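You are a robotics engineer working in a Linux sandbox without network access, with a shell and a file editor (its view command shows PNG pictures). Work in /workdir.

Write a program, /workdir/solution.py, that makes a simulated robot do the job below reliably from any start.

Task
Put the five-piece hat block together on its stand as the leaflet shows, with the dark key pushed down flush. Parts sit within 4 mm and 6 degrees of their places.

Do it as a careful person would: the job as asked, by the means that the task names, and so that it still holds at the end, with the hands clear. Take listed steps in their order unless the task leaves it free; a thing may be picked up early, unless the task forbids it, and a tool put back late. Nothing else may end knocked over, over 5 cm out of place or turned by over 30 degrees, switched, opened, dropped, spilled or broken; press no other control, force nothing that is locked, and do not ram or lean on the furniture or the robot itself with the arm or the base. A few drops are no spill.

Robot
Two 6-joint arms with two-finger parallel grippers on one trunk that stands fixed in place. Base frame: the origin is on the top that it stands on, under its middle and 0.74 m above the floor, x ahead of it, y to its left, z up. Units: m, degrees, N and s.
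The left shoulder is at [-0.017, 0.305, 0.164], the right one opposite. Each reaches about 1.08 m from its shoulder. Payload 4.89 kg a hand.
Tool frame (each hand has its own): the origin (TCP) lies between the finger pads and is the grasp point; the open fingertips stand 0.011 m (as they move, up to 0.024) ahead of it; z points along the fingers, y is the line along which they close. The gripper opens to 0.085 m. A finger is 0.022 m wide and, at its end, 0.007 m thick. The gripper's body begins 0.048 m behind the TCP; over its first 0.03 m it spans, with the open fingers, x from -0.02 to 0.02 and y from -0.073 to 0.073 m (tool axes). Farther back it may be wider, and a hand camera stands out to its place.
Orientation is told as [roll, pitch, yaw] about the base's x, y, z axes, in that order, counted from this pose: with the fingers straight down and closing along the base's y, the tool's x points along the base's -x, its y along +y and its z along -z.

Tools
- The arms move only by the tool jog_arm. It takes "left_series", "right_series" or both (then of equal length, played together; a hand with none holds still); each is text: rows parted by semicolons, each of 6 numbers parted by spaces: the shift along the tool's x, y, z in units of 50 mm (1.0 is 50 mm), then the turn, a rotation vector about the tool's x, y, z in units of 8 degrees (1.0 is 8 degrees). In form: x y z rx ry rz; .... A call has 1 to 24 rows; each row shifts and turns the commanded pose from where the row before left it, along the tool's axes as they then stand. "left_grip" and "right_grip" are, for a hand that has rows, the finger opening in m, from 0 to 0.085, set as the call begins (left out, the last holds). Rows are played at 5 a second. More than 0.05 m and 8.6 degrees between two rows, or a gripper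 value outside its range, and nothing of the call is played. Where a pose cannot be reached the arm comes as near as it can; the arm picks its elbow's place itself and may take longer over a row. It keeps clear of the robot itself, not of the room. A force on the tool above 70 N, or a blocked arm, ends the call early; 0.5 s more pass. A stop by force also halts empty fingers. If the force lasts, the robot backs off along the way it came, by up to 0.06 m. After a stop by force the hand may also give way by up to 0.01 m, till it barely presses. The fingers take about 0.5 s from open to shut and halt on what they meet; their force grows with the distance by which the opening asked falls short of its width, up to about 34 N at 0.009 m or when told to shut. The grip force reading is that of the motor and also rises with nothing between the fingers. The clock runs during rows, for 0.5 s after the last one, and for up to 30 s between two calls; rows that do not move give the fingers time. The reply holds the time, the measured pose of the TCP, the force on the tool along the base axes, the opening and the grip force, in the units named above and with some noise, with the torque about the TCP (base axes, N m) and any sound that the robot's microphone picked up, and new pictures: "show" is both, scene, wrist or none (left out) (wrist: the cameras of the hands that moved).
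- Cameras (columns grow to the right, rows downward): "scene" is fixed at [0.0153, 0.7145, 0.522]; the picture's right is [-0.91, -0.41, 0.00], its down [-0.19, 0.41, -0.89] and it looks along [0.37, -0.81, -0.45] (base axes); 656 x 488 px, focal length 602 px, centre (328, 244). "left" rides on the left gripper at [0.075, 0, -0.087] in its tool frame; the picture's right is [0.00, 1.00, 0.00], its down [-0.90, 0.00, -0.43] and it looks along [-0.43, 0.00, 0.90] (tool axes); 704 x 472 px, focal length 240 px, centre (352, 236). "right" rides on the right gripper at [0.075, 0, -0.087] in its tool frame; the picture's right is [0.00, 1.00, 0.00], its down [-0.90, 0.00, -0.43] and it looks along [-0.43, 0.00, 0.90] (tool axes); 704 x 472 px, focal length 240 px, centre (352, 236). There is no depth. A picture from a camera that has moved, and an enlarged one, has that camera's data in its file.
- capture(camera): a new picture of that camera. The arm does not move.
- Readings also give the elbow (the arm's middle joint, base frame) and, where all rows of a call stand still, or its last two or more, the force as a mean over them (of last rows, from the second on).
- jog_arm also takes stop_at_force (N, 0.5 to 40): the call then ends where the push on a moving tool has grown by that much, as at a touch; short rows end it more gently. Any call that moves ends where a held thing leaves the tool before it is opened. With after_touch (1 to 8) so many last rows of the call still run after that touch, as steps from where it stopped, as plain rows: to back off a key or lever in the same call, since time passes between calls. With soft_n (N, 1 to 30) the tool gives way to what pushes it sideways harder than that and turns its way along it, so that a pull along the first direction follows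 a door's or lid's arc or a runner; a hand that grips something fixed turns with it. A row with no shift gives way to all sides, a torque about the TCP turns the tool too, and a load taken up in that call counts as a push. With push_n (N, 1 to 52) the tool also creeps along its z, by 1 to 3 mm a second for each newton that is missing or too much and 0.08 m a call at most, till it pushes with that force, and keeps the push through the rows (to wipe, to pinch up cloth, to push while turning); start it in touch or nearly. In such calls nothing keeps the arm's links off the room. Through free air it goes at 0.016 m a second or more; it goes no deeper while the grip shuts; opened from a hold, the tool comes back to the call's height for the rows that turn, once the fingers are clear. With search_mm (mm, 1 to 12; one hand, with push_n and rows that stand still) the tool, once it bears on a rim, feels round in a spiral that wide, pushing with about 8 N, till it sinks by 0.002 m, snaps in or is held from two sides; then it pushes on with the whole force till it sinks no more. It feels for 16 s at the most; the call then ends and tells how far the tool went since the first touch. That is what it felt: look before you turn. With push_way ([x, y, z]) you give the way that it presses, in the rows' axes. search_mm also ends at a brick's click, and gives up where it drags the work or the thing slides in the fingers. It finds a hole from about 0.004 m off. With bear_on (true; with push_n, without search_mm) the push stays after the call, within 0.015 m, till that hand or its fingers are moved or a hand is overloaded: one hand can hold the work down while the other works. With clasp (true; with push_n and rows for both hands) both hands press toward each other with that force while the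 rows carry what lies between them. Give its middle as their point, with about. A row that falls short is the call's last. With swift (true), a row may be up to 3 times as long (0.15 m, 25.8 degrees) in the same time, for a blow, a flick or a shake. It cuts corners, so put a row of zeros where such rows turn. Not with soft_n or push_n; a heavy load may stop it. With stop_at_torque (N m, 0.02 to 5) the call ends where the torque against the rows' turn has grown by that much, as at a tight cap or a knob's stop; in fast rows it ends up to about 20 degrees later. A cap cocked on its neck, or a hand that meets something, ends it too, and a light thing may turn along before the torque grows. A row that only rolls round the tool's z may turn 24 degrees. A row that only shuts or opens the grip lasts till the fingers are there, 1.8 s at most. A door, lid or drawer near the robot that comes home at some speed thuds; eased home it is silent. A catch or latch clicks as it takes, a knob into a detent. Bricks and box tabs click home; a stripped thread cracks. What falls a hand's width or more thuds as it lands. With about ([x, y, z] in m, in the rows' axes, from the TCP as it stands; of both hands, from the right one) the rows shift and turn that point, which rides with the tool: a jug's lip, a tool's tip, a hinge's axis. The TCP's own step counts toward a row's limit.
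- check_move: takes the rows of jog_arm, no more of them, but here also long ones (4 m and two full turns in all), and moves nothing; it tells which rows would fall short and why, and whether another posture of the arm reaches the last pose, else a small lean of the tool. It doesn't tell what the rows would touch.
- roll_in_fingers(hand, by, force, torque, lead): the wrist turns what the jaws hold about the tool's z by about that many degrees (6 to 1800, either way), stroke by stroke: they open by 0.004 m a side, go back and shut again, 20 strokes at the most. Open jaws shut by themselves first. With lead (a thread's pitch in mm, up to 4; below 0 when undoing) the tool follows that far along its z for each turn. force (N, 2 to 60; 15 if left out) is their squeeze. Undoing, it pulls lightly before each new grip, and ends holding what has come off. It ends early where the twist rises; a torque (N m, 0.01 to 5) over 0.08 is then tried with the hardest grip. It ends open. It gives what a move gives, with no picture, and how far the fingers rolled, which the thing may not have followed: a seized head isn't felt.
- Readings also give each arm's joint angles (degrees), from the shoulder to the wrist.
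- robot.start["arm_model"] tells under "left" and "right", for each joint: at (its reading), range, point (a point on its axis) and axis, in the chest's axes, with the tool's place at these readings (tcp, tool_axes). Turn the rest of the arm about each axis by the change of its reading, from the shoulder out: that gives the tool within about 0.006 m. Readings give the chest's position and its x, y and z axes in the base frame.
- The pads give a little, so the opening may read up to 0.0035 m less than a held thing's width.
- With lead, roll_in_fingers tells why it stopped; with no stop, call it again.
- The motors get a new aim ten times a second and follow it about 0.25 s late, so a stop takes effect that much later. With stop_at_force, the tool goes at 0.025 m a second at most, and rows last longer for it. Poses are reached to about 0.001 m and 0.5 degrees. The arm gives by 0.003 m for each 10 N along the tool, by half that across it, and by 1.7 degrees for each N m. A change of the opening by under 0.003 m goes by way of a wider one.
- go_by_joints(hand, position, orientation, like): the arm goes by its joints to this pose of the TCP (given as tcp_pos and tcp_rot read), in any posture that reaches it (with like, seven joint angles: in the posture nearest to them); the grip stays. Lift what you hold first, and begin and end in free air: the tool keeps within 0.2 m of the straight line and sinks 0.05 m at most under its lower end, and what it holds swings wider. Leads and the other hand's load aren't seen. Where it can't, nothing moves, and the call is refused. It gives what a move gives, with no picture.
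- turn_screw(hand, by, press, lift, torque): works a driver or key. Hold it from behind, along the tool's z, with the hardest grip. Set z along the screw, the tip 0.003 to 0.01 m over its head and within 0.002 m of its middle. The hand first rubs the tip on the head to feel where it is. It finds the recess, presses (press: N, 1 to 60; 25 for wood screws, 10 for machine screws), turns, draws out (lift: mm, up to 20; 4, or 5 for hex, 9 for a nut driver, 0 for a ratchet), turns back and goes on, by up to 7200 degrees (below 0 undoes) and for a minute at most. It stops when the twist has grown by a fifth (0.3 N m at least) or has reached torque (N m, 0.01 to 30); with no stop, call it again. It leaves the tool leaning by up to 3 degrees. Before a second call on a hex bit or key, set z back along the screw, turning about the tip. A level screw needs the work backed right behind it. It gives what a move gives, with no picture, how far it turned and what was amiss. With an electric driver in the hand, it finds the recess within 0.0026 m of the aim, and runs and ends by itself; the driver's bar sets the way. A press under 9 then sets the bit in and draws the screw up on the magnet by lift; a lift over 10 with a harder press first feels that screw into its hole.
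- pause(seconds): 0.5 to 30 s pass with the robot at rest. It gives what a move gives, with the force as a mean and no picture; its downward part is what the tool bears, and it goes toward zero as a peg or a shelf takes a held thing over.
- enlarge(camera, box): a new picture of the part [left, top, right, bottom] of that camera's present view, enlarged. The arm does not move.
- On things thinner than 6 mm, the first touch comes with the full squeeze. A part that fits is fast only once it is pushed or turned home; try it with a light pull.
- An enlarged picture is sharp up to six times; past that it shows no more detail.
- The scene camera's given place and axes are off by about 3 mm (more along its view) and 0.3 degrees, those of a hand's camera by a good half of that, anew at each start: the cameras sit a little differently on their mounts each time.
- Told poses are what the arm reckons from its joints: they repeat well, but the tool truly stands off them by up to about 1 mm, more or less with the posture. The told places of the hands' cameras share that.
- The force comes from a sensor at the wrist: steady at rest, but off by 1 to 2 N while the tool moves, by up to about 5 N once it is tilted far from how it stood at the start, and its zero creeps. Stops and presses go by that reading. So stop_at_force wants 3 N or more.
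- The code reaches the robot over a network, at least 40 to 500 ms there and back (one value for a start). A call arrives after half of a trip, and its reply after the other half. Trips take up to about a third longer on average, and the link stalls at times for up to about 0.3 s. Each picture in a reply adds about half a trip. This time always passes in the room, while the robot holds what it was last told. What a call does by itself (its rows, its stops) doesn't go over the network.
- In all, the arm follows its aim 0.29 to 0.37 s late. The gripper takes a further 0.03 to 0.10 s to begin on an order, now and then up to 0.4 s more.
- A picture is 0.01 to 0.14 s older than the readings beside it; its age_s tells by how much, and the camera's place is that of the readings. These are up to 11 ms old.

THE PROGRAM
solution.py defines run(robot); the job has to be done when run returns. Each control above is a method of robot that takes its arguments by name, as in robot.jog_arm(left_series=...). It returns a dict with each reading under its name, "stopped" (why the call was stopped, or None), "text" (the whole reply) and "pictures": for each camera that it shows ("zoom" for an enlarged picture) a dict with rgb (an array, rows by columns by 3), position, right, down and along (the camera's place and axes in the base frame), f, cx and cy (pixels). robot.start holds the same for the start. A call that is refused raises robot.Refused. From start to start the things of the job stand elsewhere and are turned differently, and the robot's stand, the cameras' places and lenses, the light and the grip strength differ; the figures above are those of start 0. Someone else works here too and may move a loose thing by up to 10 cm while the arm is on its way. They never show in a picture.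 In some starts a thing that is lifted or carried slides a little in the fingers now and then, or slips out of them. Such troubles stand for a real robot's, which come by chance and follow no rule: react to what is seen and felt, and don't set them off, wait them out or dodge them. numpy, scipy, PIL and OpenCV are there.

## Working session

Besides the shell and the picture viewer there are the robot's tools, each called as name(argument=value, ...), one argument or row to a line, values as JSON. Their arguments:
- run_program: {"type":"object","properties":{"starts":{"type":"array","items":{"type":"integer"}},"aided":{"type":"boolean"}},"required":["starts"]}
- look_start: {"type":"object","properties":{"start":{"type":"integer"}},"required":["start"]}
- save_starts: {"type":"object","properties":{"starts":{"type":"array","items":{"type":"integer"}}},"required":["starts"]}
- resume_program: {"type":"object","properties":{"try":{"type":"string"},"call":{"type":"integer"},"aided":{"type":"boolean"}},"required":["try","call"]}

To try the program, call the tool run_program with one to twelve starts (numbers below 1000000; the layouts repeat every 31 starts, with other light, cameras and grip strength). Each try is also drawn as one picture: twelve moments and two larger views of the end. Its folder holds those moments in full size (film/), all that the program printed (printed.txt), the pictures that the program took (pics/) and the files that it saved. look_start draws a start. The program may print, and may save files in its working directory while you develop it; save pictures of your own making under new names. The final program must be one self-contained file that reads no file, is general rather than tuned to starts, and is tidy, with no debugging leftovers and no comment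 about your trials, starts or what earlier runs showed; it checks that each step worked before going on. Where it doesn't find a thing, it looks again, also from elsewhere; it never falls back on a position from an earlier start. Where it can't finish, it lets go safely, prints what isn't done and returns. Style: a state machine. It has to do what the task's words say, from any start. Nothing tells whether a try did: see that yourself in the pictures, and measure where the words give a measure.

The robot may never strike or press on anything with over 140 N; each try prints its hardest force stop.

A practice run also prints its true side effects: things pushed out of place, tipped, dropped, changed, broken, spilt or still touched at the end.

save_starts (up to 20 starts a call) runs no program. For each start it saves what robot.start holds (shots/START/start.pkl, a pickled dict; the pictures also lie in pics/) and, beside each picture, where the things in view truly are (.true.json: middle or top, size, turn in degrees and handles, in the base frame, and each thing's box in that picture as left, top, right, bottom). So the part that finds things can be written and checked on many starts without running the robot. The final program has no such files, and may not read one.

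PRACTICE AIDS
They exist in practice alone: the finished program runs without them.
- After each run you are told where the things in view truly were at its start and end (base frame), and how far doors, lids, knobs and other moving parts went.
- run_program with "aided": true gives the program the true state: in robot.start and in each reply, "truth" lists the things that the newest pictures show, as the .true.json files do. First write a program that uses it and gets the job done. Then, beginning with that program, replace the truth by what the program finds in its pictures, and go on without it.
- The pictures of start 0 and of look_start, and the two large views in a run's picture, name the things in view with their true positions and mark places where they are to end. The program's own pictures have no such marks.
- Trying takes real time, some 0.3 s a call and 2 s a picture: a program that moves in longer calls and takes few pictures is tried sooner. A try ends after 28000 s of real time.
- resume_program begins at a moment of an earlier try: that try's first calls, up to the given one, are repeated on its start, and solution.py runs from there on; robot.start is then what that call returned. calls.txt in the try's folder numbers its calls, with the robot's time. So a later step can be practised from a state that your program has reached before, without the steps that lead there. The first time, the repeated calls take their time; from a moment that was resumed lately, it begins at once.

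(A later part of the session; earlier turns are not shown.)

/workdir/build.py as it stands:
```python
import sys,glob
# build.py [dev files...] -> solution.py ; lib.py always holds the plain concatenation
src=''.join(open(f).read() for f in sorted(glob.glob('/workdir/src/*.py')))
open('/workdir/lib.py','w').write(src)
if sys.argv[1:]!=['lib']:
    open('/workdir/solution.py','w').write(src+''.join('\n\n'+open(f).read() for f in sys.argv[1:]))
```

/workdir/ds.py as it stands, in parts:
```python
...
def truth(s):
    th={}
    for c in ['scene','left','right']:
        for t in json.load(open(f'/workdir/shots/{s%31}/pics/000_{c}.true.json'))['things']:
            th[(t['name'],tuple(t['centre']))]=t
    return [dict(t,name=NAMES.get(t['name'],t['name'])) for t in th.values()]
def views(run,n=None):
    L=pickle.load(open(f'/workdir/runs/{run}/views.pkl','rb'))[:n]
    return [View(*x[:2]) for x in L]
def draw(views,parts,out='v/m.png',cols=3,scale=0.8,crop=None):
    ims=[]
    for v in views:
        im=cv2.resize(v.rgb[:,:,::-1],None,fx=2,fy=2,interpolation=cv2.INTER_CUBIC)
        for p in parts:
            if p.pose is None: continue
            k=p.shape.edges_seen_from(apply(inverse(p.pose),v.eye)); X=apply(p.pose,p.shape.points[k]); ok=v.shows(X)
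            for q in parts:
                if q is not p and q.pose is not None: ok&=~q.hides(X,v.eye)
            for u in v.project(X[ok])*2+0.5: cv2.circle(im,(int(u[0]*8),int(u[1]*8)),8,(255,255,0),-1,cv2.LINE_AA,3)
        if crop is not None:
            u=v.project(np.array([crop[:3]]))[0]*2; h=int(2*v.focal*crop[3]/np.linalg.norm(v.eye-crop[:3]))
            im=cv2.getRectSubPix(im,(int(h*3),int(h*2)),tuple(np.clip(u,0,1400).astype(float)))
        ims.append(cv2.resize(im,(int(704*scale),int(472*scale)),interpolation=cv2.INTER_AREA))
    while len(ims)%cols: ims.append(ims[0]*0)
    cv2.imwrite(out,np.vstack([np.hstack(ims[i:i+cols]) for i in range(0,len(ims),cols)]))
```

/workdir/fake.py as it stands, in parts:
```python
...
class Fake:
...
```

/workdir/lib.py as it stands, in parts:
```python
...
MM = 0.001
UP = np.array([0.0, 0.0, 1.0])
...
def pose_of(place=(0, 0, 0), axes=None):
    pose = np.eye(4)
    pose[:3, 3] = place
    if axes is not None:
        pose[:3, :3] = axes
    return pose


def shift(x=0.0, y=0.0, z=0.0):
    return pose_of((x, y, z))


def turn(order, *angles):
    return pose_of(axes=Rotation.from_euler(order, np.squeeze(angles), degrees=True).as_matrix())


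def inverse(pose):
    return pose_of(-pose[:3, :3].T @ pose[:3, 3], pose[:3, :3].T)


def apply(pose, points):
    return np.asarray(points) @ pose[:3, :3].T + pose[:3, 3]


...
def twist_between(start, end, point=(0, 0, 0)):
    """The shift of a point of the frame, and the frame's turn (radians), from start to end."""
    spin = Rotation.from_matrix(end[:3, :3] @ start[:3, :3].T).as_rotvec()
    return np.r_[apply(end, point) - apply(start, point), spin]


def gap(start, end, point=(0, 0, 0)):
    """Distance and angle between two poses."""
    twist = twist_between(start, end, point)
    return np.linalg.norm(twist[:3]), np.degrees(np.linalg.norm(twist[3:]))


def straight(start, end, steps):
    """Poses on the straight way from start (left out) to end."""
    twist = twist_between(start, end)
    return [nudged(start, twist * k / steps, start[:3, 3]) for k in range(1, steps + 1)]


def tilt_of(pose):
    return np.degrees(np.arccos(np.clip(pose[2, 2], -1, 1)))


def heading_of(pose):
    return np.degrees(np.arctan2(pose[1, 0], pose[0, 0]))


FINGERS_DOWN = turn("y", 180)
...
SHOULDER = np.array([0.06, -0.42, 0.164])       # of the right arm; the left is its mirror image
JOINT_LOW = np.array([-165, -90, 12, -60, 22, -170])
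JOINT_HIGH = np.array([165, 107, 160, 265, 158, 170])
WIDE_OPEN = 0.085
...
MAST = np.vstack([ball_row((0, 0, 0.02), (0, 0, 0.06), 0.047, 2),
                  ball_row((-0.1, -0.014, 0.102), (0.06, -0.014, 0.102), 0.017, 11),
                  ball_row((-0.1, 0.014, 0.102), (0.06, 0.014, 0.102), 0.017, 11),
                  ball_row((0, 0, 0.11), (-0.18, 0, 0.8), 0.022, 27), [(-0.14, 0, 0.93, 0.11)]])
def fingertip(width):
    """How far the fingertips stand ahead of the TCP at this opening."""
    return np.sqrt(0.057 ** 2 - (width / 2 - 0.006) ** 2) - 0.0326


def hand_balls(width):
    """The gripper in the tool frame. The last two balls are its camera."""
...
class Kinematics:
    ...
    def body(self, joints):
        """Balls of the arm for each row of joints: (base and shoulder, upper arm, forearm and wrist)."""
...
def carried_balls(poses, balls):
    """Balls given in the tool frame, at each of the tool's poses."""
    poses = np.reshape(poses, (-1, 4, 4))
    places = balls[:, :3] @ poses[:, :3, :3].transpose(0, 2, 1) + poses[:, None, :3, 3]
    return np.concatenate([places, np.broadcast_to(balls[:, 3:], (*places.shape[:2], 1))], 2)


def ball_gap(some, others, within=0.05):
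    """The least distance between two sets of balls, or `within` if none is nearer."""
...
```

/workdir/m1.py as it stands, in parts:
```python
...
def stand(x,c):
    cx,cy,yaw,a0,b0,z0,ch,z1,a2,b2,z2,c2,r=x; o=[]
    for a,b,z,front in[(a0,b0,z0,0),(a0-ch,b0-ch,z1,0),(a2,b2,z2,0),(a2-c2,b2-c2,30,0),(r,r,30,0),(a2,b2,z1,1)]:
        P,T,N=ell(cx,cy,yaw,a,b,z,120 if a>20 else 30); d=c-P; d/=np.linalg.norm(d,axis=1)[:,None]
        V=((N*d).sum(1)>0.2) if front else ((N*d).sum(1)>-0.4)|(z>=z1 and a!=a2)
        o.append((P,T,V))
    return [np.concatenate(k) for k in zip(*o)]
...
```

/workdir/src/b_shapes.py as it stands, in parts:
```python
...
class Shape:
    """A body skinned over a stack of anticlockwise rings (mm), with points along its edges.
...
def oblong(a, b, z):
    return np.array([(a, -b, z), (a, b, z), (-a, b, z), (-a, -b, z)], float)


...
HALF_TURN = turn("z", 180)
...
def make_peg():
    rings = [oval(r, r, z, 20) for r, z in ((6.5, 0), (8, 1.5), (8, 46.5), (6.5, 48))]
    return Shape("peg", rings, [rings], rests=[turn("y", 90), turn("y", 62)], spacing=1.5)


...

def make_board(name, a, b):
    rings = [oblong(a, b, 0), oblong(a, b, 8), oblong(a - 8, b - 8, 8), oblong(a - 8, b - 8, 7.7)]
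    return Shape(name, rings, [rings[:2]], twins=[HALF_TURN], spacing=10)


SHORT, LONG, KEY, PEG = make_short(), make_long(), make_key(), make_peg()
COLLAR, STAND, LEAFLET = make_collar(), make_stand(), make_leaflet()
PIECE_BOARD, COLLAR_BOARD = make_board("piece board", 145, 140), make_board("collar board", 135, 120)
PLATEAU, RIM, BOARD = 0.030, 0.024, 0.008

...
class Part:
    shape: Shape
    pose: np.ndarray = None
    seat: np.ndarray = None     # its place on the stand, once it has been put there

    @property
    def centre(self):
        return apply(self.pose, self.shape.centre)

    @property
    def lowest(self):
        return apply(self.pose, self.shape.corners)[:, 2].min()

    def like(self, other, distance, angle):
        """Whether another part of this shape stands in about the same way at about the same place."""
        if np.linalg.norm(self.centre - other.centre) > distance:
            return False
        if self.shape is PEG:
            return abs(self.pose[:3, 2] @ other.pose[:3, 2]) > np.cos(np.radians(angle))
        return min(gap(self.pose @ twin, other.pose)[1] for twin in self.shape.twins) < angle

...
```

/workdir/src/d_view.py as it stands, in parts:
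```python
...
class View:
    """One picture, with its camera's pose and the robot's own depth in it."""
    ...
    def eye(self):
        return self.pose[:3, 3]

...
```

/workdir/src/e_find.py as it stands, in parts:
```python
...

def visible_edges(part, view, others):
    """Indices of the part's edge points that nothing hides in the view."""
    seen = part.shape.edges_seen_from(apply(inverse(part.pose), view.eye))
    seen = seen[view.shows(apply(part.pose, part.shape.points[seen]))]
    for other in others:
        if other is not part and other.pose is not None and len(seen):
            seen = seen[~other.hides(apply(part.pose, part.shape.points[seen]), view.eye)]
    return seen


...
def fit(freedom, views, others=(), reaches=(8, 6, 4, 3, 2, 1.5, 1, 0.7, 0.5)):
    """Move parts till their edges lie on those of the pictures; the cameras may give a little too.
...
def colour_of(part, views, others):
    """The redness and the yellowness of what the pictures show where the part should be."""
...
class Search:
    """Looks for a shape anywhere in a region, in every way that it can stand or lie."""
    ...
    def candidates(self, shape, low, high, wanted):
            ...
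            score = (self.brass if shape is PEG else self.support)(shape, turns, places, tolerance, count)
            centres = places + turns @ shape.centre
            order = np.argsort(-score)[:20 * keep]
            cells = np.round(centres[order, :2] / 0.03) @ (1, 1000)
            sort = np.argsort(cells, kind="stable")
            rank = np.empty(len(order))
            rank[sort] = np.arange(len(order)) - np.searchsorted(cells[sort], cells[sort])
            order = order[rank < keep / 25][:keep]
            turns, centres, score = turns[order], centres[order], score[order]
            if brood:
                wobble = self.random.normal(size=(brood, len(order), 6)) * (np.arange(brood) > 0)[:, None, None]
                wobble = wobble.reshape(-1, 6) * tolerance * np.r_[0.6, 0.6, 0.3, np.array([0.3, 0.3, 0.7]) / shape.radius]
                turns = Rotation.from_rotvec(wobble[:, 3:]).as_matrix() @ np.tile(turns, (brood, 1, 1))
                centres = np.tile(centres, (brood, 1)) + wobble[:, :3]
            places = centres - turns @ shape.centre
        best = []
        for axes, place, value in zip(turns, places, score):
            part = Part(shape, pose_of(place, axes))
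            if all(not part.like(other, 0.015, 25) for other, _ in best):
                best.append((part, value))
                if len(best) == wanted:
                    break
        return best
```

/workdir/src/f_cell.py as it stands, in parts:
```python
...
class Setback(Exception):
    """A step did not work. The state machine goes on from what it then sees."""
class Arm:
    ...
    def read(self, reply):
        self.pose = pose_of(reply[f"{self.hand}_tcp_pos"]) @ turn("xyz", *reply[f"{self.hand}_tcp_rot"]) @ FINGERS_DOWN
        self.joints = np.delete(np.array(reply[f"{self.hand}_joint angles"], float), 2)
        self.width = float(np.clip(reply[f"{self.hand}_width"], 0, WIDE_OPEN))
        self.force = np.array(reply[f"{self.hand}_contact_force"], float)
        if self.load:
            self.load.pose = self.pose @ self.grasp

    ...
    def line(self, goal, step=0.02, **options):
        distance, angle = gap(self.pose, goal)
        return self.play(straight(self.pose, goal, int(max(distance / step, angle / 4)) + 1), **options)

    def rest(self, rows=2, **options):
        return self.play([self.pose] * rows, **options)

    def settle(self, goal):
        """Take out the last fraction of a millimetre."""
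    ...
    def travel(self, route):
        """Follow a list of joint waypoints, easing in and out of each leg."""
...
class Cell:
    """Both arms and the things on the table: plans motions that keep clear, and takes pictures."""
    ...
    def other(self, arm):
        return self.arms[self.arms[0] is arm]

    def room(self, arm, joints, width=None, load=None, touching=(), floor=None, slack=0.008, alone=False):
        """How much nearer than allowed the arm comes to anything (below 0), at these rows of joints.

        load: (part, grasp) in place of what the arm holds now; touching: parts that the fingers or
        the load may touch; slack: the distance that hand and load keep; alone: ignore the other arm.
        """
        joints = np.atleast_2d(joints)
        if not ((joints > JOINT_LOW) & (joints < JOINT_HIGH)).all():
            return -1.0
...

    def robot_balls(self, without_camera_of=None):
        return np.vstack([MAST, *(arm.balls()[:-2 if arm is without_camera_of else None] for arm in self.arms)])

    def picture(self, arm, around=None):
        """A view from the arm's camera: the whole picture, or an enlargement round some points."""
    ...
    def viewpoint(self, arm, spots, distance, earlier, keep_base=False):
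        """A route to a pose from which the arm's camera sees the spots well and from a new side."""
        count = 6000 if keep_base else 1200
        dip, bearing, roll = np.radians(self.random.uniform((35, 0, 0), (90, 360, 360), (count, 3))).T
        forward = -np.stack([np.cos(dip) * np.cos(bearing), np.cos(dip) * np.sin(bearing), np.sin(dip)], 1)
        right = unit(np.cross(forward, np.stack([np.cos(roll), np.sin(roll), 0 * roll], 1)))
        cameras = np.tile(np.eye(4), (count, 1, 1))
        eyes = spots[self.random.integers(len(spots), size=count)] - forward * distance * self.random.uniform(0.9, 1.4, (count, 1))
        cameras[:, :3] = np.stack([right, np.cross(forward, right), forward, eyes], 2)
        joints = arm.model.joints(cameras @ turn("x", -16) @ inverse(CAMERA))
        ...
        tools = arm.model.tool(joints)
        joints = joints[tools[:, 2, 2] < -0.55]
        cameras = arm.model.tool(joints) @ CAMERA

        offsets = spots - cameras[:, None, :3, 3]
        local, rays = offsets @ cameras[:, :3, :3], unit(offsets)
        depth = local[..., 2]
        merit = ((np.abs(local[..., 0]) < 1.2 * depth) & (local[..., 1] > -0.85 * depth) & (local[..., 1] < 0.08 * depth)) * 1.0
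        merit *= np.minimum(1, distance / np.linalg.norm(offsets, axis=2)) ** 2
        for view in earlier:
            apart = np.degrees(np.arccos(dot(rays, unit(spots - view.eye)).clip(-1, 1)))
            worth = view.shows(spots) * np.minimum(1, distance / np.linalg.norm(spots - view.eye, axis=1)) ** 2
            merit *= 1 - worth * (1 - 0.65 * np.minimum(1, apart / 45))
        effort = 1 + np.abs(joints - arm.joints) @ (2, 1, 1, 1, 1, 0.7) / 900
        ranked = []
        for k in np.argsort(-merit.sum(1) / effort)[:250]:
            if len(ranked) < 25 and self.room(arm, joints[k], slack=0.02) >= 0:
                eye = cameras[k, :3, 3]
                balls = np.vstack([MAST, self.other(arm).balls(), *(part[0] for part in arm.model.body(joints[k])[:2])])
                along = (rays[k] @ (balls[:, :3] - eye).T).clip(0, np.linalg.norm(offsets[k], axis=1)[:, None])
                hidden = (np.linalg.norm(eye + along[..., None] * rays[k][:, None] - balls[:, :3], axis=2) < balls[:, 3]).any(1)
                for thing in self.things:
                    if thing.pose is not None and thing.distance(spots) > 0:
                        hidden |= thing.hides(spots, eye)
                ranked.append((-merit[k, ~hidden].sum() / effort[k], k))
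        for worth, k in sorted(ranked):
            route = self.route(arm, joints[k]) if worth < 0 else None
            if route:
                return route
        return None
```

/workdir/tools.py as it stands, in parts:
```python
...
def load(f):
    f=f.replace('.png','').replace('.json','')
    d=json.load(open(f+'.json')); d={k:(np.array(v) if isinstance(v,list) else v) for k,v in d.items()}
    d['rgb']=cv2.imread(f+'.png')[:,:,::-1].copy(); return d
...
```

```bash
cd /workdir && python3 - <<'EOF'
p='/workdir/src/b_shapes.py'; s=open(p).read()
s=s.replace('''rests=[turn("y", 90), turn("y", 62)], spacing=1.5)''','''rests=[turn("y", 90), turn("y", 62)], twins=[shift(z=0.048) @ turn("x", 180)], spacing=1.5)''')
s=s.replace('''def make_board(name, a, b):
    rings = [oblong(a, b, 0), oblong(a, b, 8), oblong(a - 8, b - 8, 8), oblong(a - 8, b - 8, 7.7)]
    return Shape(name, rings, [rings[:2]], twins=[HALF_TURN], spacing=10)''','''def make_board(name, a, b, *fittings):
    rings = [oblong(a, b, 0), oblong(a, b, 8), oblong(a - 8, b - 8, 8), oblong(a - 8, b - 8, 7.7)]
    return Shape(name, rings, [rings[:2], *fittings], twins=[HALF_TURN], spacing=10)''')
s=s.replace('''PIECE_BOARD, COLLAR_BOARD = make_board("piece board", 145, 140), make_board("collar board", 135, 120)
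''','''PIECE_BOARD = make_board("piece board", 145, 140)
COLLAR_BOARD = make_board("collar board", 135, 120, [oblong(15, 15, 8), oblong(15, 15, 20)])
FLAT_ON_TABLE = (LEAFLET, STAND, PIECE_BOARD, COLLAR_BOARD)
''')
s=s.replace('''    seat: np.ndarray = None     # its place on the stand, once it has been put there
''','''    seat: np.ndarray = None     # its pose on the stand, once it has been put there
    last_seen: np.ndarray = None
''')
s=s.replace('''    def like(self''','''    def lose(self):
        self.last_seen, self.pose, self.seat = self.centre, None, None

    def like(self''')
open(p,'w').write(s)

p='/workdir/src/e_find.py'; s=open(p).read()
s=s.replace("""            if all(not part.like(other, 0.015, 25) for other, _ in best):
                best.append((part, value))
                if len(best) == wanted:
                    break
        return best
""","""            if len(best) < wanted and not any(part.like(other, 0.015, 25) for other in best):
                best.append(part)
        return best

    def best(self, shape, low, high):
        \"\"\"The pose at which the shape is seen most surely, or None.\"\"\"
        found, most = None, 0.33
        for part in self.candidates(shape, low, high, 8):
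            if shape in FLAT_ON_TABLE:
                part.pose = pose_of(part.pose[:3, 3] * (1, 1, 0)) @ turn("z", heading_of(part.pose))
            share, length = fit({part: (FLAT if shape in FLAT_ON_TABLE else FREE,)}, self.views, self.known)[part]
            merit = share * length / (length + 6 * shape.radius)
            if merit > most and self.plausible(part):
                found, most = part.pose, merit
        return found

    def plausible(self, part):
        \"\"\"Whether it has the right colour, rests on something and is not inside another thing.\"\"\"
        skin = apply(part.pose, part.shape.skin)
        nearest = min((other.distance(skin) for other in self.known), default=1)
        red, yellow = colour_of(part, self.views, self.known)
        coloured = {PEG: yellow > 0.42, KEY: red - yellow > 0.2, SHORT: red - yellow < 0.22, LONG: red - yellow < 0.22}
        return coloured.get(part.shape, True) and nearest > -0.009 and -0.008 < part.lowest and min(nearest, part.lowest) < 0.012
""")
s=s.replace("for axes, place, value in zip(turns, places, score):","for axes, place in zip(turns, places):")
s=s.replace("turns, centres, score = turns[order], centres[order], score[order]","turns, centres = turns[order], centres[order]")
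s=s.replace('''def visible_edges(''','''# How far a thing may be from where it is thought to be: mm along x, y, z and degrees about them.
FREE, FLAT = (20, 20, 10, 10, 10, 20), (20, 20, 0.1, 0.03, 0.03, 20)
KNOWN, IN_FINGERS = (4, 4, 1, 0.5, 0.5, 3), (5, 0.6, 5, 1.5, 6, 0.8)


def visible_edges(''')
open(p,'w').write(s)

p='/workdir/src/f_cell.py'; s=open(p).read()
a=s.index("    def room(self"); b=s.index("    def robot_balls(")
s=s[:a]+'''    def is_free(self, arm, joints, slack=0.015, width=None, holding=None, touching=()):
        """Whether the arm keeps clear of everything at these rows of joint angles.

        slack: the distance kept by hand and load; holding: (part, grasp) in place of the present
        load, with no grasp if the load may touch things; touching: parts that the hand may touch.
        """
        joints = np.atleast_2d(joints)
        if not ((joints > JOINT_LOW) & (joints < JOINT_HIGH)).all():
            return False
        part, grasp = holding or (arm.load, arm.grasp)
        tools = arm.model.tool(joints)
        root, upper, outer = arm.model.body(joints)
        balls = hand_balls(arm.width if width is None else width)
        if grasp is not None:
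            balls = np.vstack([balls, np.c_[apply(grasp, part.shape.skin), np.zeros(len(part.shape.skin))]])
        front = carried_balls(tools, balls)
        links, ends = np.concatenate([root, upper, outer], 1).reshape(-1, 4), front.reshape(-1, 4)
        if (ends[:, 2] - ends[:, 3]).min() < self.ceiling + slack or (outer[..., 2] - outer[..., 3]).min() < self.ceiling + 0.015:
            return False
        for thing in self.things:
            if thing is part or thing.pose is None:
                continue
            if thing not in touching and thing.distance(ends[:, :3], ends[:, 3], slack) < slack:
                return False
            if thing.distance(links[:, :3], links[:, 3], 0.005) < min(0.005, self.shoulder_gap(arm, thing)):
                return False
        if ball_gap(links, MAST) < 0.02 or ball_gap(ends, MAST) < np.clip(slack, 0.006, 0.015):
            return False
        if ball_gap(np.vstack([links, ends]), self.other(arm).balls()) < 0.03:
            return False
        return all(ball_gap(np.vstack([front[k], outer[k, -8:]]), np.vstack([root[k], upper[k]])) > 0.015
                   and ball_gap(front[k], outer[k, :9]) > 0.01 for k in range(0, len(joints), 2))

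    @staticmethod
    def shoulder_gap(arm, thing):
        """How near the shoulder is to a thing now; it may always stay that near."""
        root = arm.model.body(arm.joints)[0][0]
        return thing.distance(root[:, :3], root[:, 3], 0.01) - 0.3 * MM

    def line_is_free(self, arm, start, end, **how):
        distance, angle = gap(start, end)
        joints = arm.model.joints([start, *straight(start, end, int(max(distance / 0.01, angle / 3)) + 1)])
        return np.abs(np.diff(joints, axis=0)).max() < 15 and self.is_free(arm, joints, **how)

    def leg_is_free(self, arm, start, end, **how):
        if not np.isfinite([start, end]).all():
            return False
        steps = int(max(gap(*arm.model.tool([start, end]))[0] / 0.012, np.abs(end - start).max() / 3)) + 2
        rows = np.linspace(start, end, steps)
        return self.is_free(arm, rows[::-5], **how) and self.is_free(arm, rows, **how)

    def backed_off(self, arm, pose, way, distances, **how):
        """The nearest of some poses along a line at which the arm is in free air, or None."""
        for distance in distances:
            if self.is_free(arm, arm.model.joints(pose_of(way * distance) @ pose), **how):
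                return pose_of(way * distance) @ pose
        return None

    def route(self, arm, goal, start=None, **how):
        """Joint waypoints that lead to the goal without touching anything, or None."""
        start = arm.joints if start is None else start
        ends = arm.model.tool([start, goal])
        if not self.is_free(arm, goal, **how):
            return None
        lowest = 0 if arm.load or "holding" in how else 0.2
        ways = [[start, goal]] if ends[:, 2, 3].min() >= lowest else []
        for height in max(lowest, ends[:, 2, 3].max()) + np.array([0, 0.03, 0.06, 0.1, 0.16, 0.25]):
            raised = arm.model.joints([shift(z=height - end[2, 3]) @ end for end in ends])
            ways.append([start, *raised, goal])
        for _ in range(25):
            via = start + (goal - start) * self.random.random()
            via[1:] += self.random.normal((-5, -20, -20, 0, 0), (15, 20, 25, 15, 20))
            ways.append([start, via, goal])
        for way in ways:
            way = [start] + [b for a, b in zip(way, way[1:]) if not np.abs(b - a).max() < 0.05]
            if all(self.leg_is_free(arm, a, b, **how) for a, b in zip(way, way[1:])):
                return way
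        return None

    def go(self, arm, pose):
        """Travel to a pose in free air, with less room to spare only where it has to be."""
        for slack in (0.015, 0.008, 0.003):
            route = self.route(arm, arm.model.joints(pose)[0], slack=slack)
            if route:
                return arm.travel(route)
        raise Setback(f"the {arm.hand} arm has no free way")

    def park(self, arm):
        """Fold the arm up, as far to its own side as its shoulder can turn."""
        for base in (-30, -20, -10, 0, 10, 20, arm.joints[0]):
            goal = np.array([base, -20, 88, 68, 90, 0])
            if np.abs(arm.joints - goal).max() < 3:
                return
            route = self.route(arm, goal, slack=0.008)
            if route:
                return arm.travel(route)

'''+s[b:]
s=s.replace("self.room(arm, joints[k], slack=0.02) >= 0","self.is_free(arm, joints[k], slack=0.03)")
s=s.replace('''        """A route to a pose from which the arm's camera sees the spots well and from a new side."""''','''        """A route to where the arm's camera sees the spots well and from a new side, and its merit."""''')
s=s.replace("merit *= np.minimum(1, distance / np.linalg.norm(offsets, axis=2)) ** 2","merit *= np.minimum(1, distance / np.linalg.norm(offsets, axis=2)) ** 2 * (-rays[..., 2] / 0.8).clip(0, 1)")
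s=s.replace("""            route = self.route(arm, joints[k]) if worth < 0 else None
            if route:
                return route
        return None
""","""            route = self.route(arm, joints[k]) if worth < 0 else None
            if route:
                return route, -worth
        return None, 0
""")
open(p,'w').write(s)
EOF
cat > src/g_plan.py <<'EOF'


# ---------------------------------------------------------------------------------------------
# Choosing how to take a part and put it down
# ---------------------------------------------------------------------------------------------

# Where the fingers may pinch: (point in mm, heading of the tool, thickness in mm, cost).
PINCHES = {
    PEG: [((0, 0, z), heading, 16, cost) for z, cost in ((42, 0), (38, 1)) for heading in range(0, 360, 30)],
    COLLAR: [((101 * np.cos(a), 87 * np.sin(a), 18), np.degrees(np.arctan2(101 * np.sin(a), 87 * np.cos(a))) + side, 12,
              0.5 * abs(np.cos(a))) for a in np.radians(range(0, 360, 30)) for side in (90, -90)],
    SHORT: [(point, heading + side, thickness, cost) for side in (0, 180) for point, heading, thickness, cost in (
        ((58, 0, 80), 0, 43, 0), ((59, 0, 62), 0, 43, 0.5), ((61.5, 0, 78), 90, 59, 3), ((62.5, 0, 58), 90, 61, 3))],
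    LONG: [((0, 50, 77), side, 56, 0) for side in (0, 180)],
    KEY: [((0, 0, z), heading + side, thickness, cost + extra) for side in (0, 180) for z, cost in ((84, 0), (58, 0.5))
          for heading, thickness, extra in ((90, 63, 0), (0, 54, 3))],
}
LEANS = {PEG: range(-60, 61, 10), COLLAR: (0,), SHORT: range(-75, 76, 15), LONG: range(-30, 31, 15), KEY: range(-75, 76, 15)}

# The way into a seat, as offsets (mm) in the seat's frame: it begins in free air, the part is
# aimed at the second point, and it is lowered by touch from the last.
ENTRIES = {
    PEG: [(0, 0, 65), (0, 0, 38), (0, 0, 33)],
    COLLAR: [(0, 0, 50), (0, 0, 16), (0, 0, 9)],
    SHORT: [(-5, 0, 50), (-5, 0, 26), (-4, 0, 3), (0.3, 0, 3)],
    LONG: [(0, 25, 50), (0, 8, 26), (0, 0.4, 21)],
    KEY: [(0, 0, 140), (0, 0, 118), (0, 0, 113)],
}
SET_DOWN = [(0, 0, 50), (0, 0, 14), (0, 0, 5)]


@dataclass(eq=False)
class Transfer:
    """How one arm takes a part to a seat on the stand, or with no seat to a free spot."""
    arm: Arm
    part: Part
    twin: np.ndarray
    grasp: np.ndarray           # the part's pose in the tool frame
    thickness: float
    goal: np.ndarray
    seat: np.ndarray
    cost: float
    opening: float = None
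    hover: np.ndarray = None

    @property
    def pick(self):
        return self.part.pose @ self.twin @ inverse(self.grasp)

    def entry(self, grasp):
        """The tool's poses on the way in."""
        offsets = SET_DOWN if self.seat is None else ENTRIES[self.part.shape]
        return [self.goal @ pose_of(np.array(offset) * MM) @ inverse(grasp) for offset in offsets]


def transfers(arm, part, goals):
    """All ways to take the part to one of the goals (pose, seat), the easiest first."""
    shape, options = part.shape, []
    for twin, (point, heading, thickness, cost), lean, beyond in itertools.product(
            shape.twins, PINCHES[shape], LEANS[shape], (8, 3, 0)):
        if beyond < 8 and not (shape is PEG and lean):
            continue
        tool = pose_of(np.array(point) * MM) @ turn("z", heading) @ FINGERS_DOWN @ turn("y", lean)
        grasp = inverse(tool @ shift(z=beyond * MM - fingertip(thickness * MM)))
        pick = part.pose @ twin @ inverse(grasp)
        if pick[2, 2] > -0.25 or abs(pick[2, 1]) > 0.35:
            continue
        for goal, seat in goals:
            if seat is None or shape is PEG or (abs(lean) <= 30 and point[2] > shape.height / MM - 35):
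                steep = max(abs(lean), np.degrees(np.arccos(-pick[2, 2].clip(-1, 1))))
                effort = cost + steep / 10 + (8 - beyond) / 3 + 8 * abs(pick[2, 1]) * (shape is PEG)
                options.append(Transfer(arm, part, twin, grasp, thickness * MM, goal, seat, effort))
    if not options:
        return []
    picks = arm.model.joints([option.pick for option in options])
    places = arm.model.joints([option.goal @ inverse(option.grasp) for option in options])
    margin = np.min([picks - JOINT_LOW, JOINT_HIGH - picks, places - JOINT_LOW, JOINT_HIGH - places], (0, 2))
    for option, pick, place, spare in zip(options, picks, places, margin):
        option.cost += np.abs(pick - place).max() / 100 + np.abs(pick - arm.joints).max() / 400 + max(0, 15 - spare) / 8
    return sorted((option for option, spare in zip(options, margin) if spare > 3), key=lambda option: option.cost)


def can_take(cell, option, slack):
    """Whether the hand gets to the part and round it; if so, sets the opening and where to hover."""
    arm, part, pick = option.arm, option.part, option.pick
    joints = arm.model.joints(pick)
    near = min(slack, max(part.lowest, 0.0) / 2 + 0.002) if part.shape is PEG else slack
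    if not cell.is_free(arm, joints, slack=near, width=option.thickness, touching=[part]):
        return False
    for spare in (0.026, 0.014):
        option.opening = min(WIDE_OPEN, option.thickness + spare)
        hand = carried_balls(pick, hand_balls(option.opening))[0]
        option.hover = cell.backed_off(arm, pick, -pick[:3, 2], (0.07, 0.1, 0.14, 0.18), width=option.opening)
        if (option.hover is not None and part.distance(hand[:, :3], hand[:, 3]) > 0.003
                and cell.line_is_free(arm, option.hover, pick, slack=near, width=option.opening, touching=[part])):
            return True
    return False


def can_put(cell, option, grasp):
    """Whether the hand gets the part into its goal and can let go there."""
    arm, part, entry = option.arm, option.part, option.entry(grasp)
    last = option.goal @ inverse(grasp)
    if option.seat is not None and part.shape in (PEG, KEY):
        last = shift(z=0.012 if part.shape is PEG else 0.04) @ last
    how = {"slack": 0.002, "width": option.thickness + 0.012, "holding": (part, None)}
    return (cell.is_free(arm, arm.model.joints(entry[0]), slack=0.01, width=option.thickness, holding=(part, grasp))
            and cell.line_is_free(arm, entry[0], entry[1], **how) and cell.line_is_free(arm, entry[1], last, **how)
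            and cell.line_is_free(arm, last, last @ shift(z=-0.07), **how))


def plan_transfer(cell, arm, part, goals):
    """The easiest transfer that is free from end to end, or None."""
    options = transfers(arm, part, goals)
    for slack in (0.008, 0.003):
        taken, routes = {}, 0
        for option in options:
            key = (id(option.twin), id(option.grasp))
            if key not in taken:
                taken[key] = option if can_take(cell, option, slack) else None
            if taken[key] is None or not can_put(cell, option, option.grasp):
                continue
            option.opening, option.hover = taken[key].opening, taken[key].hover
            loaded = {"width": option.thickness, "holding": (part, option.grasp), "slack": slack}
            lifted = cell.backed_off(arm, option.pick, UP, (0.045, 0.08, 0.13, 0.17), **loaded)
            if lifted is None or not cell.line_is_free(arm, option.pick, lifted, slack=0, width=option.thickness, holding=(part, None)):
                continue
            hover, lifted, gate = arm.model.joints([option.hover, lifted, option.entry(option.grasp)[0]])
            if cell.route(arm, hover, width=option.opening, slack=slack) and cell.route(arm, gate, start=lifted, **loaded):
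                return option
            routes += 1
            if routes == 12:
                break
    return None


def free_spots(cell, part, count=6):
    """Poses at which the part could stand upright on a level place, with room all round."""
    others = [thing for thing in cell.things if thing is not part and thing.pose is not None]
    boards = [thing for thing in others if thing.shape in (PIECE_BOARD, COLLAR_BOARD)]
    foot = part.shape.corners[part.shape.corners[:, 2] < 0.003]
    spots = []
    for x, y, heading in cell.random.uniform((0.2, -0.45, 0), (0.55, 0.45, 360), (500, 3)):
        pose = shift(x, y) @ turn("z", heading) @ pose_of(-part.shape.centre * (1, 1, 0))
        outside = [(np.abs(apply(inverse(board.pose) @ pose, foot)[:, :2]) - board.shape.corners[:, :2].max(0)).max(1) for board in boards]
        if any(edge.max() > -0.012 and edge.min() < 0.012 for edge in outside):
            continue
        pose = shift(z=BOARD * any(edge.max() < 0 for edge in outside)) @ pose
        skin = apply(pose, part.shape.skin)
        room = min(thing.distance(skin + (thing in boards) * 0.009 * UP, within=0.07) * (20 if thing in boards else 1) for thing in others)
        if room > 0.02:
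            spots.append((np.linalg.norm(apply(pose, part.shape.centre) - part.centre) - 5 * room, pose))
    return [(pose, None) for _, pose in sorted(spots, key=lambda spot: spot[0])[:count]]
EOF
cat > src/h_job.py <<'EOF'


# ---------------------------------------------------------------------------------------------
# The job
# ---------------------------------------------------------------------------------------------

class Job:
    """The state machine. Each state is a method that returns the next state, or None at the end."""

    def __init__(self, robot):
        self.robot, self.cell = robot, Cell(robot)
        self.parts = [Part(shape) for shape in (PEG, COLLAR, SHORT, SHORT, LONG, LONG, KEY)]
        peg, collar, *pieces, key = self.parts
        self.leaflet, self.stand = Part(LEAFLET), Part(STAND)
        self.cell.things = [self.leaflet, self.stand, *pieces[2:], Part(PIECE_BOARD), Part(COLLAR_BOARD), collar, *pieces[:2], key, peg]
        self.transfer = None
        self.setbacks = 0

    def run(self):
        state = self.find
        while state:
            try:
                state = state()
            except (Setback, self.robot.Refused) as why:
                print(f"Setback: {why}")
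                self.setbacks += 1
                state = self.recover if self.setbacks < 20 else None

    # -- Looking ------------------------------------------------------------------------------

    @property
    def known(self):
        return [thing for thing in self.cell.things if thing.pose is not None]

    @property
    def seated(self):
        return [part for part in self.parts if part.seat is not None]

    def look(self, arms, spots, distance, earlier, keep_base=False, around=None):
        """A new view of the spots by whichever arm gets the best one, as a list of one or none."""
        offers = [(*self.cell.viewpoint(arm, spots, distance, earlier, keep_base), arm) for arm in arms]
        route, _, arm = max(offers, key=lambda offer: offer[1])
        if route is None:
            return []
        arm.travel(route)
        arm.rest(1)
        return [self.cell.picture(arm, around)]

    def look_closely(self, arm, part, count):
        views, corners = [], apply(part.pose, part.shape.skin)
        around = np.vstack([corners + 0.012 * way for way in (*np.eye(3), *-np.eye(3))])
        for _ in range(count):
            views += self.look([arm], corners[::len(corners) // 12 + 1], 0.14 + 1.2 * part.shape.radius, views, around=around)
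        return views

    def measure(self, freedom, views, **options):
        """Fit things to the views; what is on the stand goes along with it."""
        quality = fit(freedom, views, self.known, **options)
        for part in self.seated:
            if part in freedom:
                part.seat = inverse(self.stand.pose) @ part.pose
            part.pose = self.stand.pose @ part.seat
        return quality

    def find(self):
        """Look from more and more sides until every thing that has no known place is found."""
        cell, views = self.cell, []
        table = np.mgrid[0:0.66:0.05, -0.5:0.51:0.05, 0.04:0.05].reshape(3, -1).T
        table = table[np.hypot(table[:, 0] - SHOULDER[0], np.abs(table[:, 1]) + SHOULDER[1]) > 0.12]
        for attempt in range(5):
            missing = [thing for thing in cell.things if thing.pose is None]
            if not missing:
                break
            cell.ceiling = 0.28 if self.leaflet.pose is None else 0.14
            for arm in cell.arms:
                self.rise(arm, cell.ceiling + 0.05)
            spots = table
            if attempt < 2 and all(thing.last_seen is not None for thing in missing):
                spots = table[cdist(table[:, :2], [thing.last_seen[:2] for thing in missing]).min(1) < 0.17 + 0.1 * attempt]
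            for _ in range(4 if views or spots is not table else 9):
                views += self.look(cell.arms, spots, 0.42 if spots is table and not attempt else 0.33, views, keep_base=attempt < 2)
            for thing in missing:
                thing.pose = Search(views, self.known).best(thing.shape, spots.min(0) - 0.05, spots.max(0) + 0.05)
        if any(thing.pose is None for thing in (self.leaflet, self.stand, *self.parts)):
            raise Setback("not everything could be found")
        cell.ceiling = 0.0
        return self.choose

    def rise(self, arm, height):
        """Lift the hand straight up till all of it is above the height."""
        hand = carried_balls(arm.pose, hand_balls(arm.width))[0]
        lift = height - (hand[:, 2] - hand[:, 3]).min()
        if lift > 0.005:
            arm.line(shift(z=lift) @ arm.pose, step=0.035)

    # -- One part after the other -------------------------------------------------------------

    def seats_for(self, part):
        """The free seats for the part, as (pose, pose on the stand)."""
        if part.shape is PEG:
            seats = [turn("z", heading) for heading in range(0, 360, 30)]
        elif part.shape in (COLLAR, KEY):
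            seats = [shift(z=RIM if part.shape is COLLAR else PLATEAU)]
        else:
            taken = [other.seat for other in self.seated if other.shape is part.shape]
            seats = [shift(z=PLATEAU) @ side for side in (np.eye(4), HALF_TURN) if all(gap(side, seat)[1] > 90 for seat in taken)]
        return [(self.stand.pose @ seat, seat) for seat in seats]

    def arms_for(self, part):
        return self.cell.arms if part.centre[1] > 0.03 else self.cell.arms[::-1]

    def choose(self):
        """Pick the leaflet's next part, look at it closely and plan its transfer."""
        loose = [part for part in self.parts if part.seat is None]
        if not loose:
            return self.finish
        due = sorted((part for part in loose if part.shape is loose[0].shape), key=lambda part: tilt_of(part.pose))
        for choice in range(2):
            for part in due:
                arm = self.arms_for(part)[choice]
                self.cell.park(self.cell.other(arm))
                if not self.inspect(arm, part):
                    return self.find
                self.transfer = (plan_transfer(self.cell, arm, part, self.seats_for(part))
                                 or plan_transfer(self.cell, arm, part, free_spots(self.cell, part, 24)))
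                if self.transfer:
                    return self.take
        raise Setback(f"no way to take the {due[0].shape.name}")

    def inspect(self, arm, part):
        """Measure a loose part from close by. False if it is no longer there."""
        views = self.look_closely(arm, part, 2 if tilt_of(part.pose) < 20 else 3)
        if not views:
            return True
        share, length = self.measure({part: (FREE,)}, views)[part]
        if share < 0.33:
            print(f"The {part.shape.name} is not where it was.")
            part.lose()
            return False
        if part.shape is PEG:
            part.pose = part.pose @ turn("z", np.degrees(np.arctan2(part.pose[2, 1], part.pose[2, 0])))
        return True

    def take(self):
        """Go to the part, see that it is still there, grip it and lift it."""
        cell, transfer = self.cell, self.transfer
        arm, part = transfer.arm, transfer.part
        arm.rest(3, grip=transfer.opening)
        cell.go(arm, transfer.hover)
        arm.rest(1)
        before = part.pose
        view = cell.picture(arm, apply(part.pose, part.shape.corners))
        share, length = self.measure({part: (KNOWN,)}, [view], reaches=(4, 3, 2, 1.5, 1, 0.7, 0.5))[part]
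        if share < 0.28:
            print(f"The {part.shape.name} has been moved.")
            part.lose()
            return self.find
        pick = transfer.pick
        stopped = arm.line(pick, step=0.006, stop_at_force=6)
        if stopped and gap(arm.pose, pick)[0] > 0.005:
            raise Setback(f"the fingers met something on the way to the {part.shape.name}")
        arm.settle(arm.pose @ shift(z=-0.002) if stopped else pick)
        arm.rest(1, grip=transfer.thickness + 0.004)
        arm.rest(3, grip=0)
        if not -0.005 < arm.width - transfer.thickness < 0.004:
            raise Setback(f"the fingers did not get the {part.shape.name}")
        part.pose, part.seat = part.pose @ transfer.twin, None
        arm.load, arm.grasp = part, inverse(arm.pose) @ pick @ transfer.grasp
        lifted = cell.backed_off(arm, arm.pose, UP, (0.045, 0.08, 0.13, 0.17), slack=0.02)
        if arm.line(shift(z=0.045) @ arm.pose if lifted is None else lifted, step=0.012):
            raise Setback(f"the {part.shape.name} did not come up")
        return self.carry

    def holds(self):
        return self.transfer.arm.width > self.transfer.thickness - 0.007

    def carry(self):
        arm = self.transfer.arm
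        if self.holds():
            self.cell.go(arm, self.transfer.entry(arm.grasp)[0])
        if not self.holds():
            raise Setback(f"the {self.transfer.part.shape.name} slipped out")
        return self.put

    def aim(self):
        """See, in one picture, how the part sits in the fingers and where its goal is."""
        transfer = self.transfer
        arm, part = transfer.arm, transfer.part
        arm.rest(1)
        around = apply(part.pose, part.shape.corners)
        freedom = {part: (IN_FINGERS, arm.pose)}
        if transfer.seat is not None:
            freedom[self.stand] = (FLAT,)
            around = np.vstack([around, apply(self.stand.pose, STAND.corners)])
        quality = self.measure(freedom, [self.cell.picture(arm, around)], reaches=(6, 5, 4, 3, 2, 1.5, 1, 0.7, 0.5, 0.5))
        arm.grasp = inverse(arm.pose) @ part.pose
        if transfer.seat is not None:
            transfer.goal = self.stand.pose @ transfer.seat
        return quality

    def put(self):
        """Aim the part, lower it by touch and let go."""
        transfer = self.transfer
        arm, part = transfer.arm, transfer.part
        self.aim()
        for attempt in range(3):
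            if arm.line(transfer.entry(arm.grasp)[1], step=0.006, stop_at_force=6) or not self.holds():
                raise Setback(f"the {part.shape.name} met something above its place")
            self.aim()
            for pose in transfer.entry(arm.grasp)[1:]:
                arm.line(pose, step=0.004, stop_at_force=8)
                arm.settle(pose)
            left = 0.04 if part.shape is KEY and transfer.seat is not None else -0.003
            arm.line(shift(z=transfer.goal[2, 3] + left - part.pose[2, 3]) @ arm.pose, step=0.002, stop_at_force=6, soft_n=4)
            short = part.pose[2, 3] - transfer.goal[2, 3]
            if short < (0.014 if part.shape is PEG else max(left, 0) + 0.003):
                return self.release
            arm.line(shift(z=transfer.entry(arm.grasp)[1][2, 3] - arm.pose[2, 3]) @ arm.pose, step=0.008)
        raise Setback(f"the {part.shape.name} would not go in")

    def let_go(self, arm, thickness):
        arm.rest(3, grip=thickness + 0.012)
        arm.load = arm.grasp = None
        away = self.cell.backed_off(arm, arm.pose, -arm.pose[:3, 2], (0.07, 0.1, 0.14))
        arm.line(arm.pose @ shift(z=-0.07) if away is None else away, step=0.015)

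    def release(self):
        transfer = self.transfer
        arm, part = transfer.arm, transfer.part
        self.let_go(arm, transfer.thickness)
        part.pose = shift(z=transfer.goal[2, 3] - part.pose[2, 3]) @ part.pose
        if transfer.seat is None:
            return self.choose
        part.seat = inverse(self.stand.pose) @ part.pose
        return self.press if part.shape is KEY else self.check

    def press(self):
        """Push the key down with the shut fingers."""
        arm = self.transfer.arm
        arm.rest(3, grip=0)
        top = self.transfer.goal[2, 3] + KEY.height
        down = pose_of((*self.transfer.goal[:2, 3], top + fingertip(0) + 0.05)) @ turn("z", heading_of(arm.pose) + 180) @ FINGERS_DOWN
        arm.line(down)
        arm.line(shift(z=-0.054) @ down, step=0.004, stop_at_force=8)
        arm.rest(10, push_n=30)
        arm.line(down)
        return self.check

    def check(self):
        arm = self.transfer.arm
        arm.rest(3, grip=WIDE_OPEN)
        views = self.look_closely(arm, self.stand, 2)
        self.measure({self.stand: (FLAT,), **{part: (KNOWN,) for part in self.seated}}, views, reaches=(3, 2, 1.5, 1, 0.7, 0.5, 0.5))
        return self.choose

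    def recover(self):
        return None

    def finish(self):
        for arm in self.cell.arms:
            self.cell.park(arm)
        return None


def run(robot):
    Job(robot).run()
EOF
cat > dev/log.py <<'EOF'
# ---- dev logging
import pickle,time,functools
LOG=[]; FITS=[]; T0=time.time()
def _wrap(owner,name,after,before=None):
    f=getattr(owner,name) if not isinstance(owner,dict) else owner[name]
    @functools.wraps(f)
    def g(*a,**k):
        b=before(*a,**k) if before else None
        r=f(*a,**k); after(r,b,*a,**k); return r
    owner.__setitem__(name,g) if isinstance(owner,dict) else setattr(owner,name,g)
def _v(r,b,self,picture,balls): self.index=len(LOG); LOG.append((dict(picture),balls))
_wrap(View,'__init__',_v)
def P(T):
    e=Rotation.from_matrix(T[:3,:3]).as_euler('xyz',degrees=True)
    return '(%.1f %.1f %.1f|%.1f %.1f %.1f)'%(*(T[:3,3]*1000),*e)
OUT=open('log.txt','w')
def say(*a): print(*a,file=OUT,flush=True)
QUIET=[0]
def _fb(freedom,views,others=(),**k): return [p.pose for p in freedom],[(o.shape.name,o.pose) for o in others if o not in freedom]
def _f(r,b,freedom,views,others=(),**k):
    if QUIET[0]: return
    FITS.append(dict(views=[v.index for v in views],parts=[(p.shape.name,s,p.pose,freedom[p]) for p,s in zip(freedom,b[0])],others=b[1],k=k))
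    say('  fit#%d'%(len(FITS)-1),[v.index for v in views])
    for p,s in zip(freedom,b[0]):
        d=twist_between(s,p.pose,p.shape.centre)
        say('     %-6s q%.2f/%.2f'%(p.shape.name[:6],*r[p]),P(p.pose),'c',(p.centre*1000).round(1),'d',(d[:3]*1000).round(1),np.degrees(d[3:]).round(1))
_wrap(globals(),'fit',_f,_fb)
def _sb(*a,**k): QUIET[0]=1; return time.process_time()
def _s(r,b,self,shape,*a):
    QUIET[0]=0; say('  search',shape.name,len(self.views),None if r is None else (P(r),(apply(r,shape.centre)*1000).round()),'%.1fs'%(time.process_time()-b))
_wrap(Search,'best',_s,_sb)
def _p(r,b,self,poses,grip=None,**o):
    if r or o or grip is not None: say('    play',self.hand,len(poses),o,'' if grip is None else 'grip %.3f'%grip,'->',r,'tcp',(self.pose[:3,3]*1000).round(1),'miss',((self.pose[:3,3]-poses[-1][:3,3])*1000).round(1),'F',self.force,'w',self.width)
_wrap(Arm,'play',_p)
def _pl(r,b,cell,arm,part,goals): say('  plan',arm.hand,part.shape.name,len(goals),None if r is None else ('seat' if r.seat is not None else 'spot',P(r.pick),P(r.goal),'cost %.1f'%r.cost,r.opening),'%.1fs'%(time.process_time()-b))
_wrap(globals(),'plan_transfer',_pl,lambda *a:time.process_time())
def _rd(r,b,self,reply):
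    if reply.get('sound'): say('    sound',reply['sound'])
_wrap(Arm,'read',_rd)
for _n in [n for n in 'find choose take carry put release press check recover finish tip_up'.split() if hasattr(Job,n)]:
    _wrap(Job,_n,lambda *a,**k:None,lambda self,_n=_n:say('== %s  real %.0fs cpu %.0fs'%(_n,time.time()-T0,time.process_time())))
_run=run
def run(robot):
    try: _run(robot)
    finally:
        for p,b in LOG: p['rgb']=cv2.imencode('.png',p['rgb'])[1]
        pickle.dump((LOG,FITS),open('views.pkl','wb'))
EOF
python3 - <<'EOF'
p='/workdir/ds.py'; s=open(p).read()
a=s.index("def views("); b=s.index("def draw(")
s=s[:a]+'''SHAPES={x.name:x for x in (PEG,COLLAR,SHORT,LONG,KEY,STAND,LEAFLET,PIECE_BOARD,COLLAR_BOARD)}
_C={}
def data(run):
    if run not in _C:
        L=pickle.load(open(f'/workdir/runs/{run}/views.pkl','rb')); _C.clear(); _C[run]=L if isinstance(L,tuple) else (L,[])
    return _C[run]
def views(run,which=None):
    L=data(run)[0]; out=[]
    for k in (range(len(L)) if which is None else which):
        p=dict(L[k][0])
        if p['rgb'].ndim<3: p['rgb']=cv2.imdecode(p['rgb'],1)
        out.append(View(p,L[k][1]))
    return out
def getfit(run,k,after=True):
    f=data(run)[1][k]
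    return views(run,f['views']),{Part(SHAPES[n],b if after else a):fr for n,a,b,fr in f['parts']},[Part(SHAPES[n],T) for n,T in f['others']],f['k']
def truth_parts(s):
    out=[]
    for t in truth(s):
        sh=SHAPES[t['name']]; h=t['yaw']+(-90 if sh is LONG else 90); R=turn('z',h)
        if t['tilt']>45: R=R@(turn('x',90) if sh is not PEG else turn('y',t['tilt']))
        p=Part(sh,R); p.pose=pose_of(np.array(t['centre'])-p.centre)@R
        if sh is LEAFLET: p.pose=shift(*t['centre'][:2])@R
        if sh is COLLAR_BOARD: p.pose[2,3]=0
        out.append(p)
    return out
'''+s[b:]
s=s.replace("cv2.resize(im,(int(704*scale),int(472*scale))","cv2.resize(im,(int(680*scale),int(480*scale))")
open(p,'w').write(s)
EOF
python3 build.py dev/log.py
cat > t2.py <<'EOF'
# planning check with true poses
import sys,time
from ds import *
import fake
for s in map(int,sys.argv[1:]) if sys.argv[1:] else range(31):
    job=Job(fake.Fake(s)); cell=job.cell; T=truth_parts(s)
    for th in cell.things:
        m=[p for p in T if p.shape is th.shape]
        if m: th.pose=m[0].pose; T.remove(m[0])
    if job.leaflet.pose is None: job.leaflet.pose=shift(0.6,0.06)
    for arm in cell.arms: job.rise(arm,0.33)
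    cell.ceiling=0; out=[]; t=time.time()
    for shape in (PEG,COLLAR,SHORT,SHORT,LONG,LONG,KEY):
        due=[p for p in job.parts if p.shape is shape and p.seat is None and p.pose is not None]; tr=None
        for rep in range(2):
          tr=None
          for choice in range(2):
            for part in due:
                arm=job.arms_for(part)[choice]; cell.park(cell.other(arm))
                tr=plan_transfer(cell,arm,part,job.seats_for(part)) or plan_transfer(cell,arm,part,free_spots(cell,part,24))
                if tr: break
            if tr: break
          if not tr: break
          out.append('%s:%s%s%.0f'%(shape.name[:3],arm.hand[0],'' if tr.seat is not None else '*',tr.cost))
          try:
            arm.rest(1,grip=tr.opening); cell.go(arm,tr.hover); part.pose=part.pose@tr.twin; 
            keep=part.pose; part.pose=None; cell.go(arm,tr.entry(tr.grasp)[0]@shift(z=-0.02))
          except Setback as e: out.append('(%s)'%e)
          part.pose=tr.goal; part.seat=tr.seat
          if tr.seat is not None: break
        if due and not tr:
            out.append(shape.name[:3]+':FAIL'); part=due[0]; part.pose,part.seat=job.seats_for(part)[0]
    print(s,' '.join(out),'%.0fs'%(time.time()-t),flush=True)
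EOF
(python3 t2.py $(seq 0 15) > /tmp/o1 2>&1 &  python3 t2.py $(seq 16 30) > /tmp/o2 2>&1; wait; cat /tmp/o1 /tmp/o2)
```

```text
0 peg:l0 col:l0 sho:r3 sho:r3 lon:r0 lon:FAIL key:r2 3s
1 peg:l0 col:l1 sho:r3 sho:r1 lon:r1 lon:r0 2s
2 peg:l0 col:l1 sho:r1 sho:r1 lon:r1 lon:r2 key:FAIL 3s
3 peg:l0 col:l1 sho:r1 sho:r2 lon:r1 lon:r3 key:r1 2s
4 peg:l1 col:l1 sho:l0 sho:FAIL lon:r1 lon:r1 key:r3 36s
5 peg:l0 col:l1 sho:r2 sho:r2 lon:r1 lon:r1 key:r3 2s
6 peg:l2 col:l1 sho:r1 sho:r1 lon:r2 lon:FAIL key:r1 2s
7 peg:l0 col:l1 sho:r1 sho:r2 lon:r1 lon:r2 key:r7 2s
8 peg:l0 col:l1 sho:r*12 sho:r4 sho:r6 lon:r2 lon:r1 key:r1 4s
9 peg:FAIL col:l1 sho:r1 sho:r2 lon:r2 lon:r2 key:r1 2s
10 col:l1 sho:r1 sho:r2 lon:r2 lon:r2 key:r1 1s
11 peg:l1 col:l1 sho:r1 sho:r1 lon:r1 lon:r2 key:r1 2s
12 peg:l0 col:l1 sho:r1 sho:r1 lon:r0 lon:l*2 (the left arm has no free way) lon:r1 key:r3 7s
13 peg:l2 col:l1 sho:r0 sho:r4 lon:r1 lon:r2 1s
14 peg:l0 col:l1 sho:r*10 sho:r1 sho:r2 lon:r1 lon:r2 key:r7 2s
15 peg:l1 col:l1 sho:r4 sho:r*9 sho:r4 lon:r1 lon:r2 key:r1 3s
16 peg:l0 col:l1 sho:r1 sho:r1 lon:r1 lon:r0 key:r1 2s
17 peg:l1 col:l1 sho:r2 sho:r1 lon:r2 lon:r0 key:r1 2s
18 peg:l1 col:l0 sho:r2 sho:r2 lon:r2 lon:r1 key:r1 2s
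19 peg:l1 col:l1 sho:r1 sho:r1 lon:r1 lon:r2 key:r1 2s
20 peg:FAIL col:l1 sho:r1 sho:r1 lon:r2 lon:r0 key:r1 3s
21 peg:l2 col:l1 sho:r4 sho:r2 lon:r1 lon:r0 key:r1 2s
22 peg:FAIL col:l1 sho:r1 sho:r1 lon:r1 lon:r2 key:r1 3s
23 peg:l1 col:l1 sho:r1 sho:r4 lon:r1 lon:r0 key:r0 2s
24 peg:l11 col:l1 sho:r1 sho:r2 lon:r1 lon:r2 key:r1 2s
25 peg:l1 col:l1 sho:r5 sho:r2 lon:r1 lon:r1 key:r1 2s
26 peg:l0 col:l1 sho:r1 sho:r2 lon:r2 lon:r1 key:r0 2s
27 peg:l1 col:l1 sho:r*8 sho:l1 sho:r1 lon:r1 lon:r2 key:FAIL 2s
28 peg:l1 col:l1 sho:r3 sho:r3 lon:r1 lon:r1 key:r1 2s
29 peg:l0 col:l0 sho:r5 sho:r2 lon:r1 lon:r0 key:r1 2s
30 peg:l1 col:l2 sho:r1 sho:r2 lon:r1 lon:r1 key:r0 2s
```

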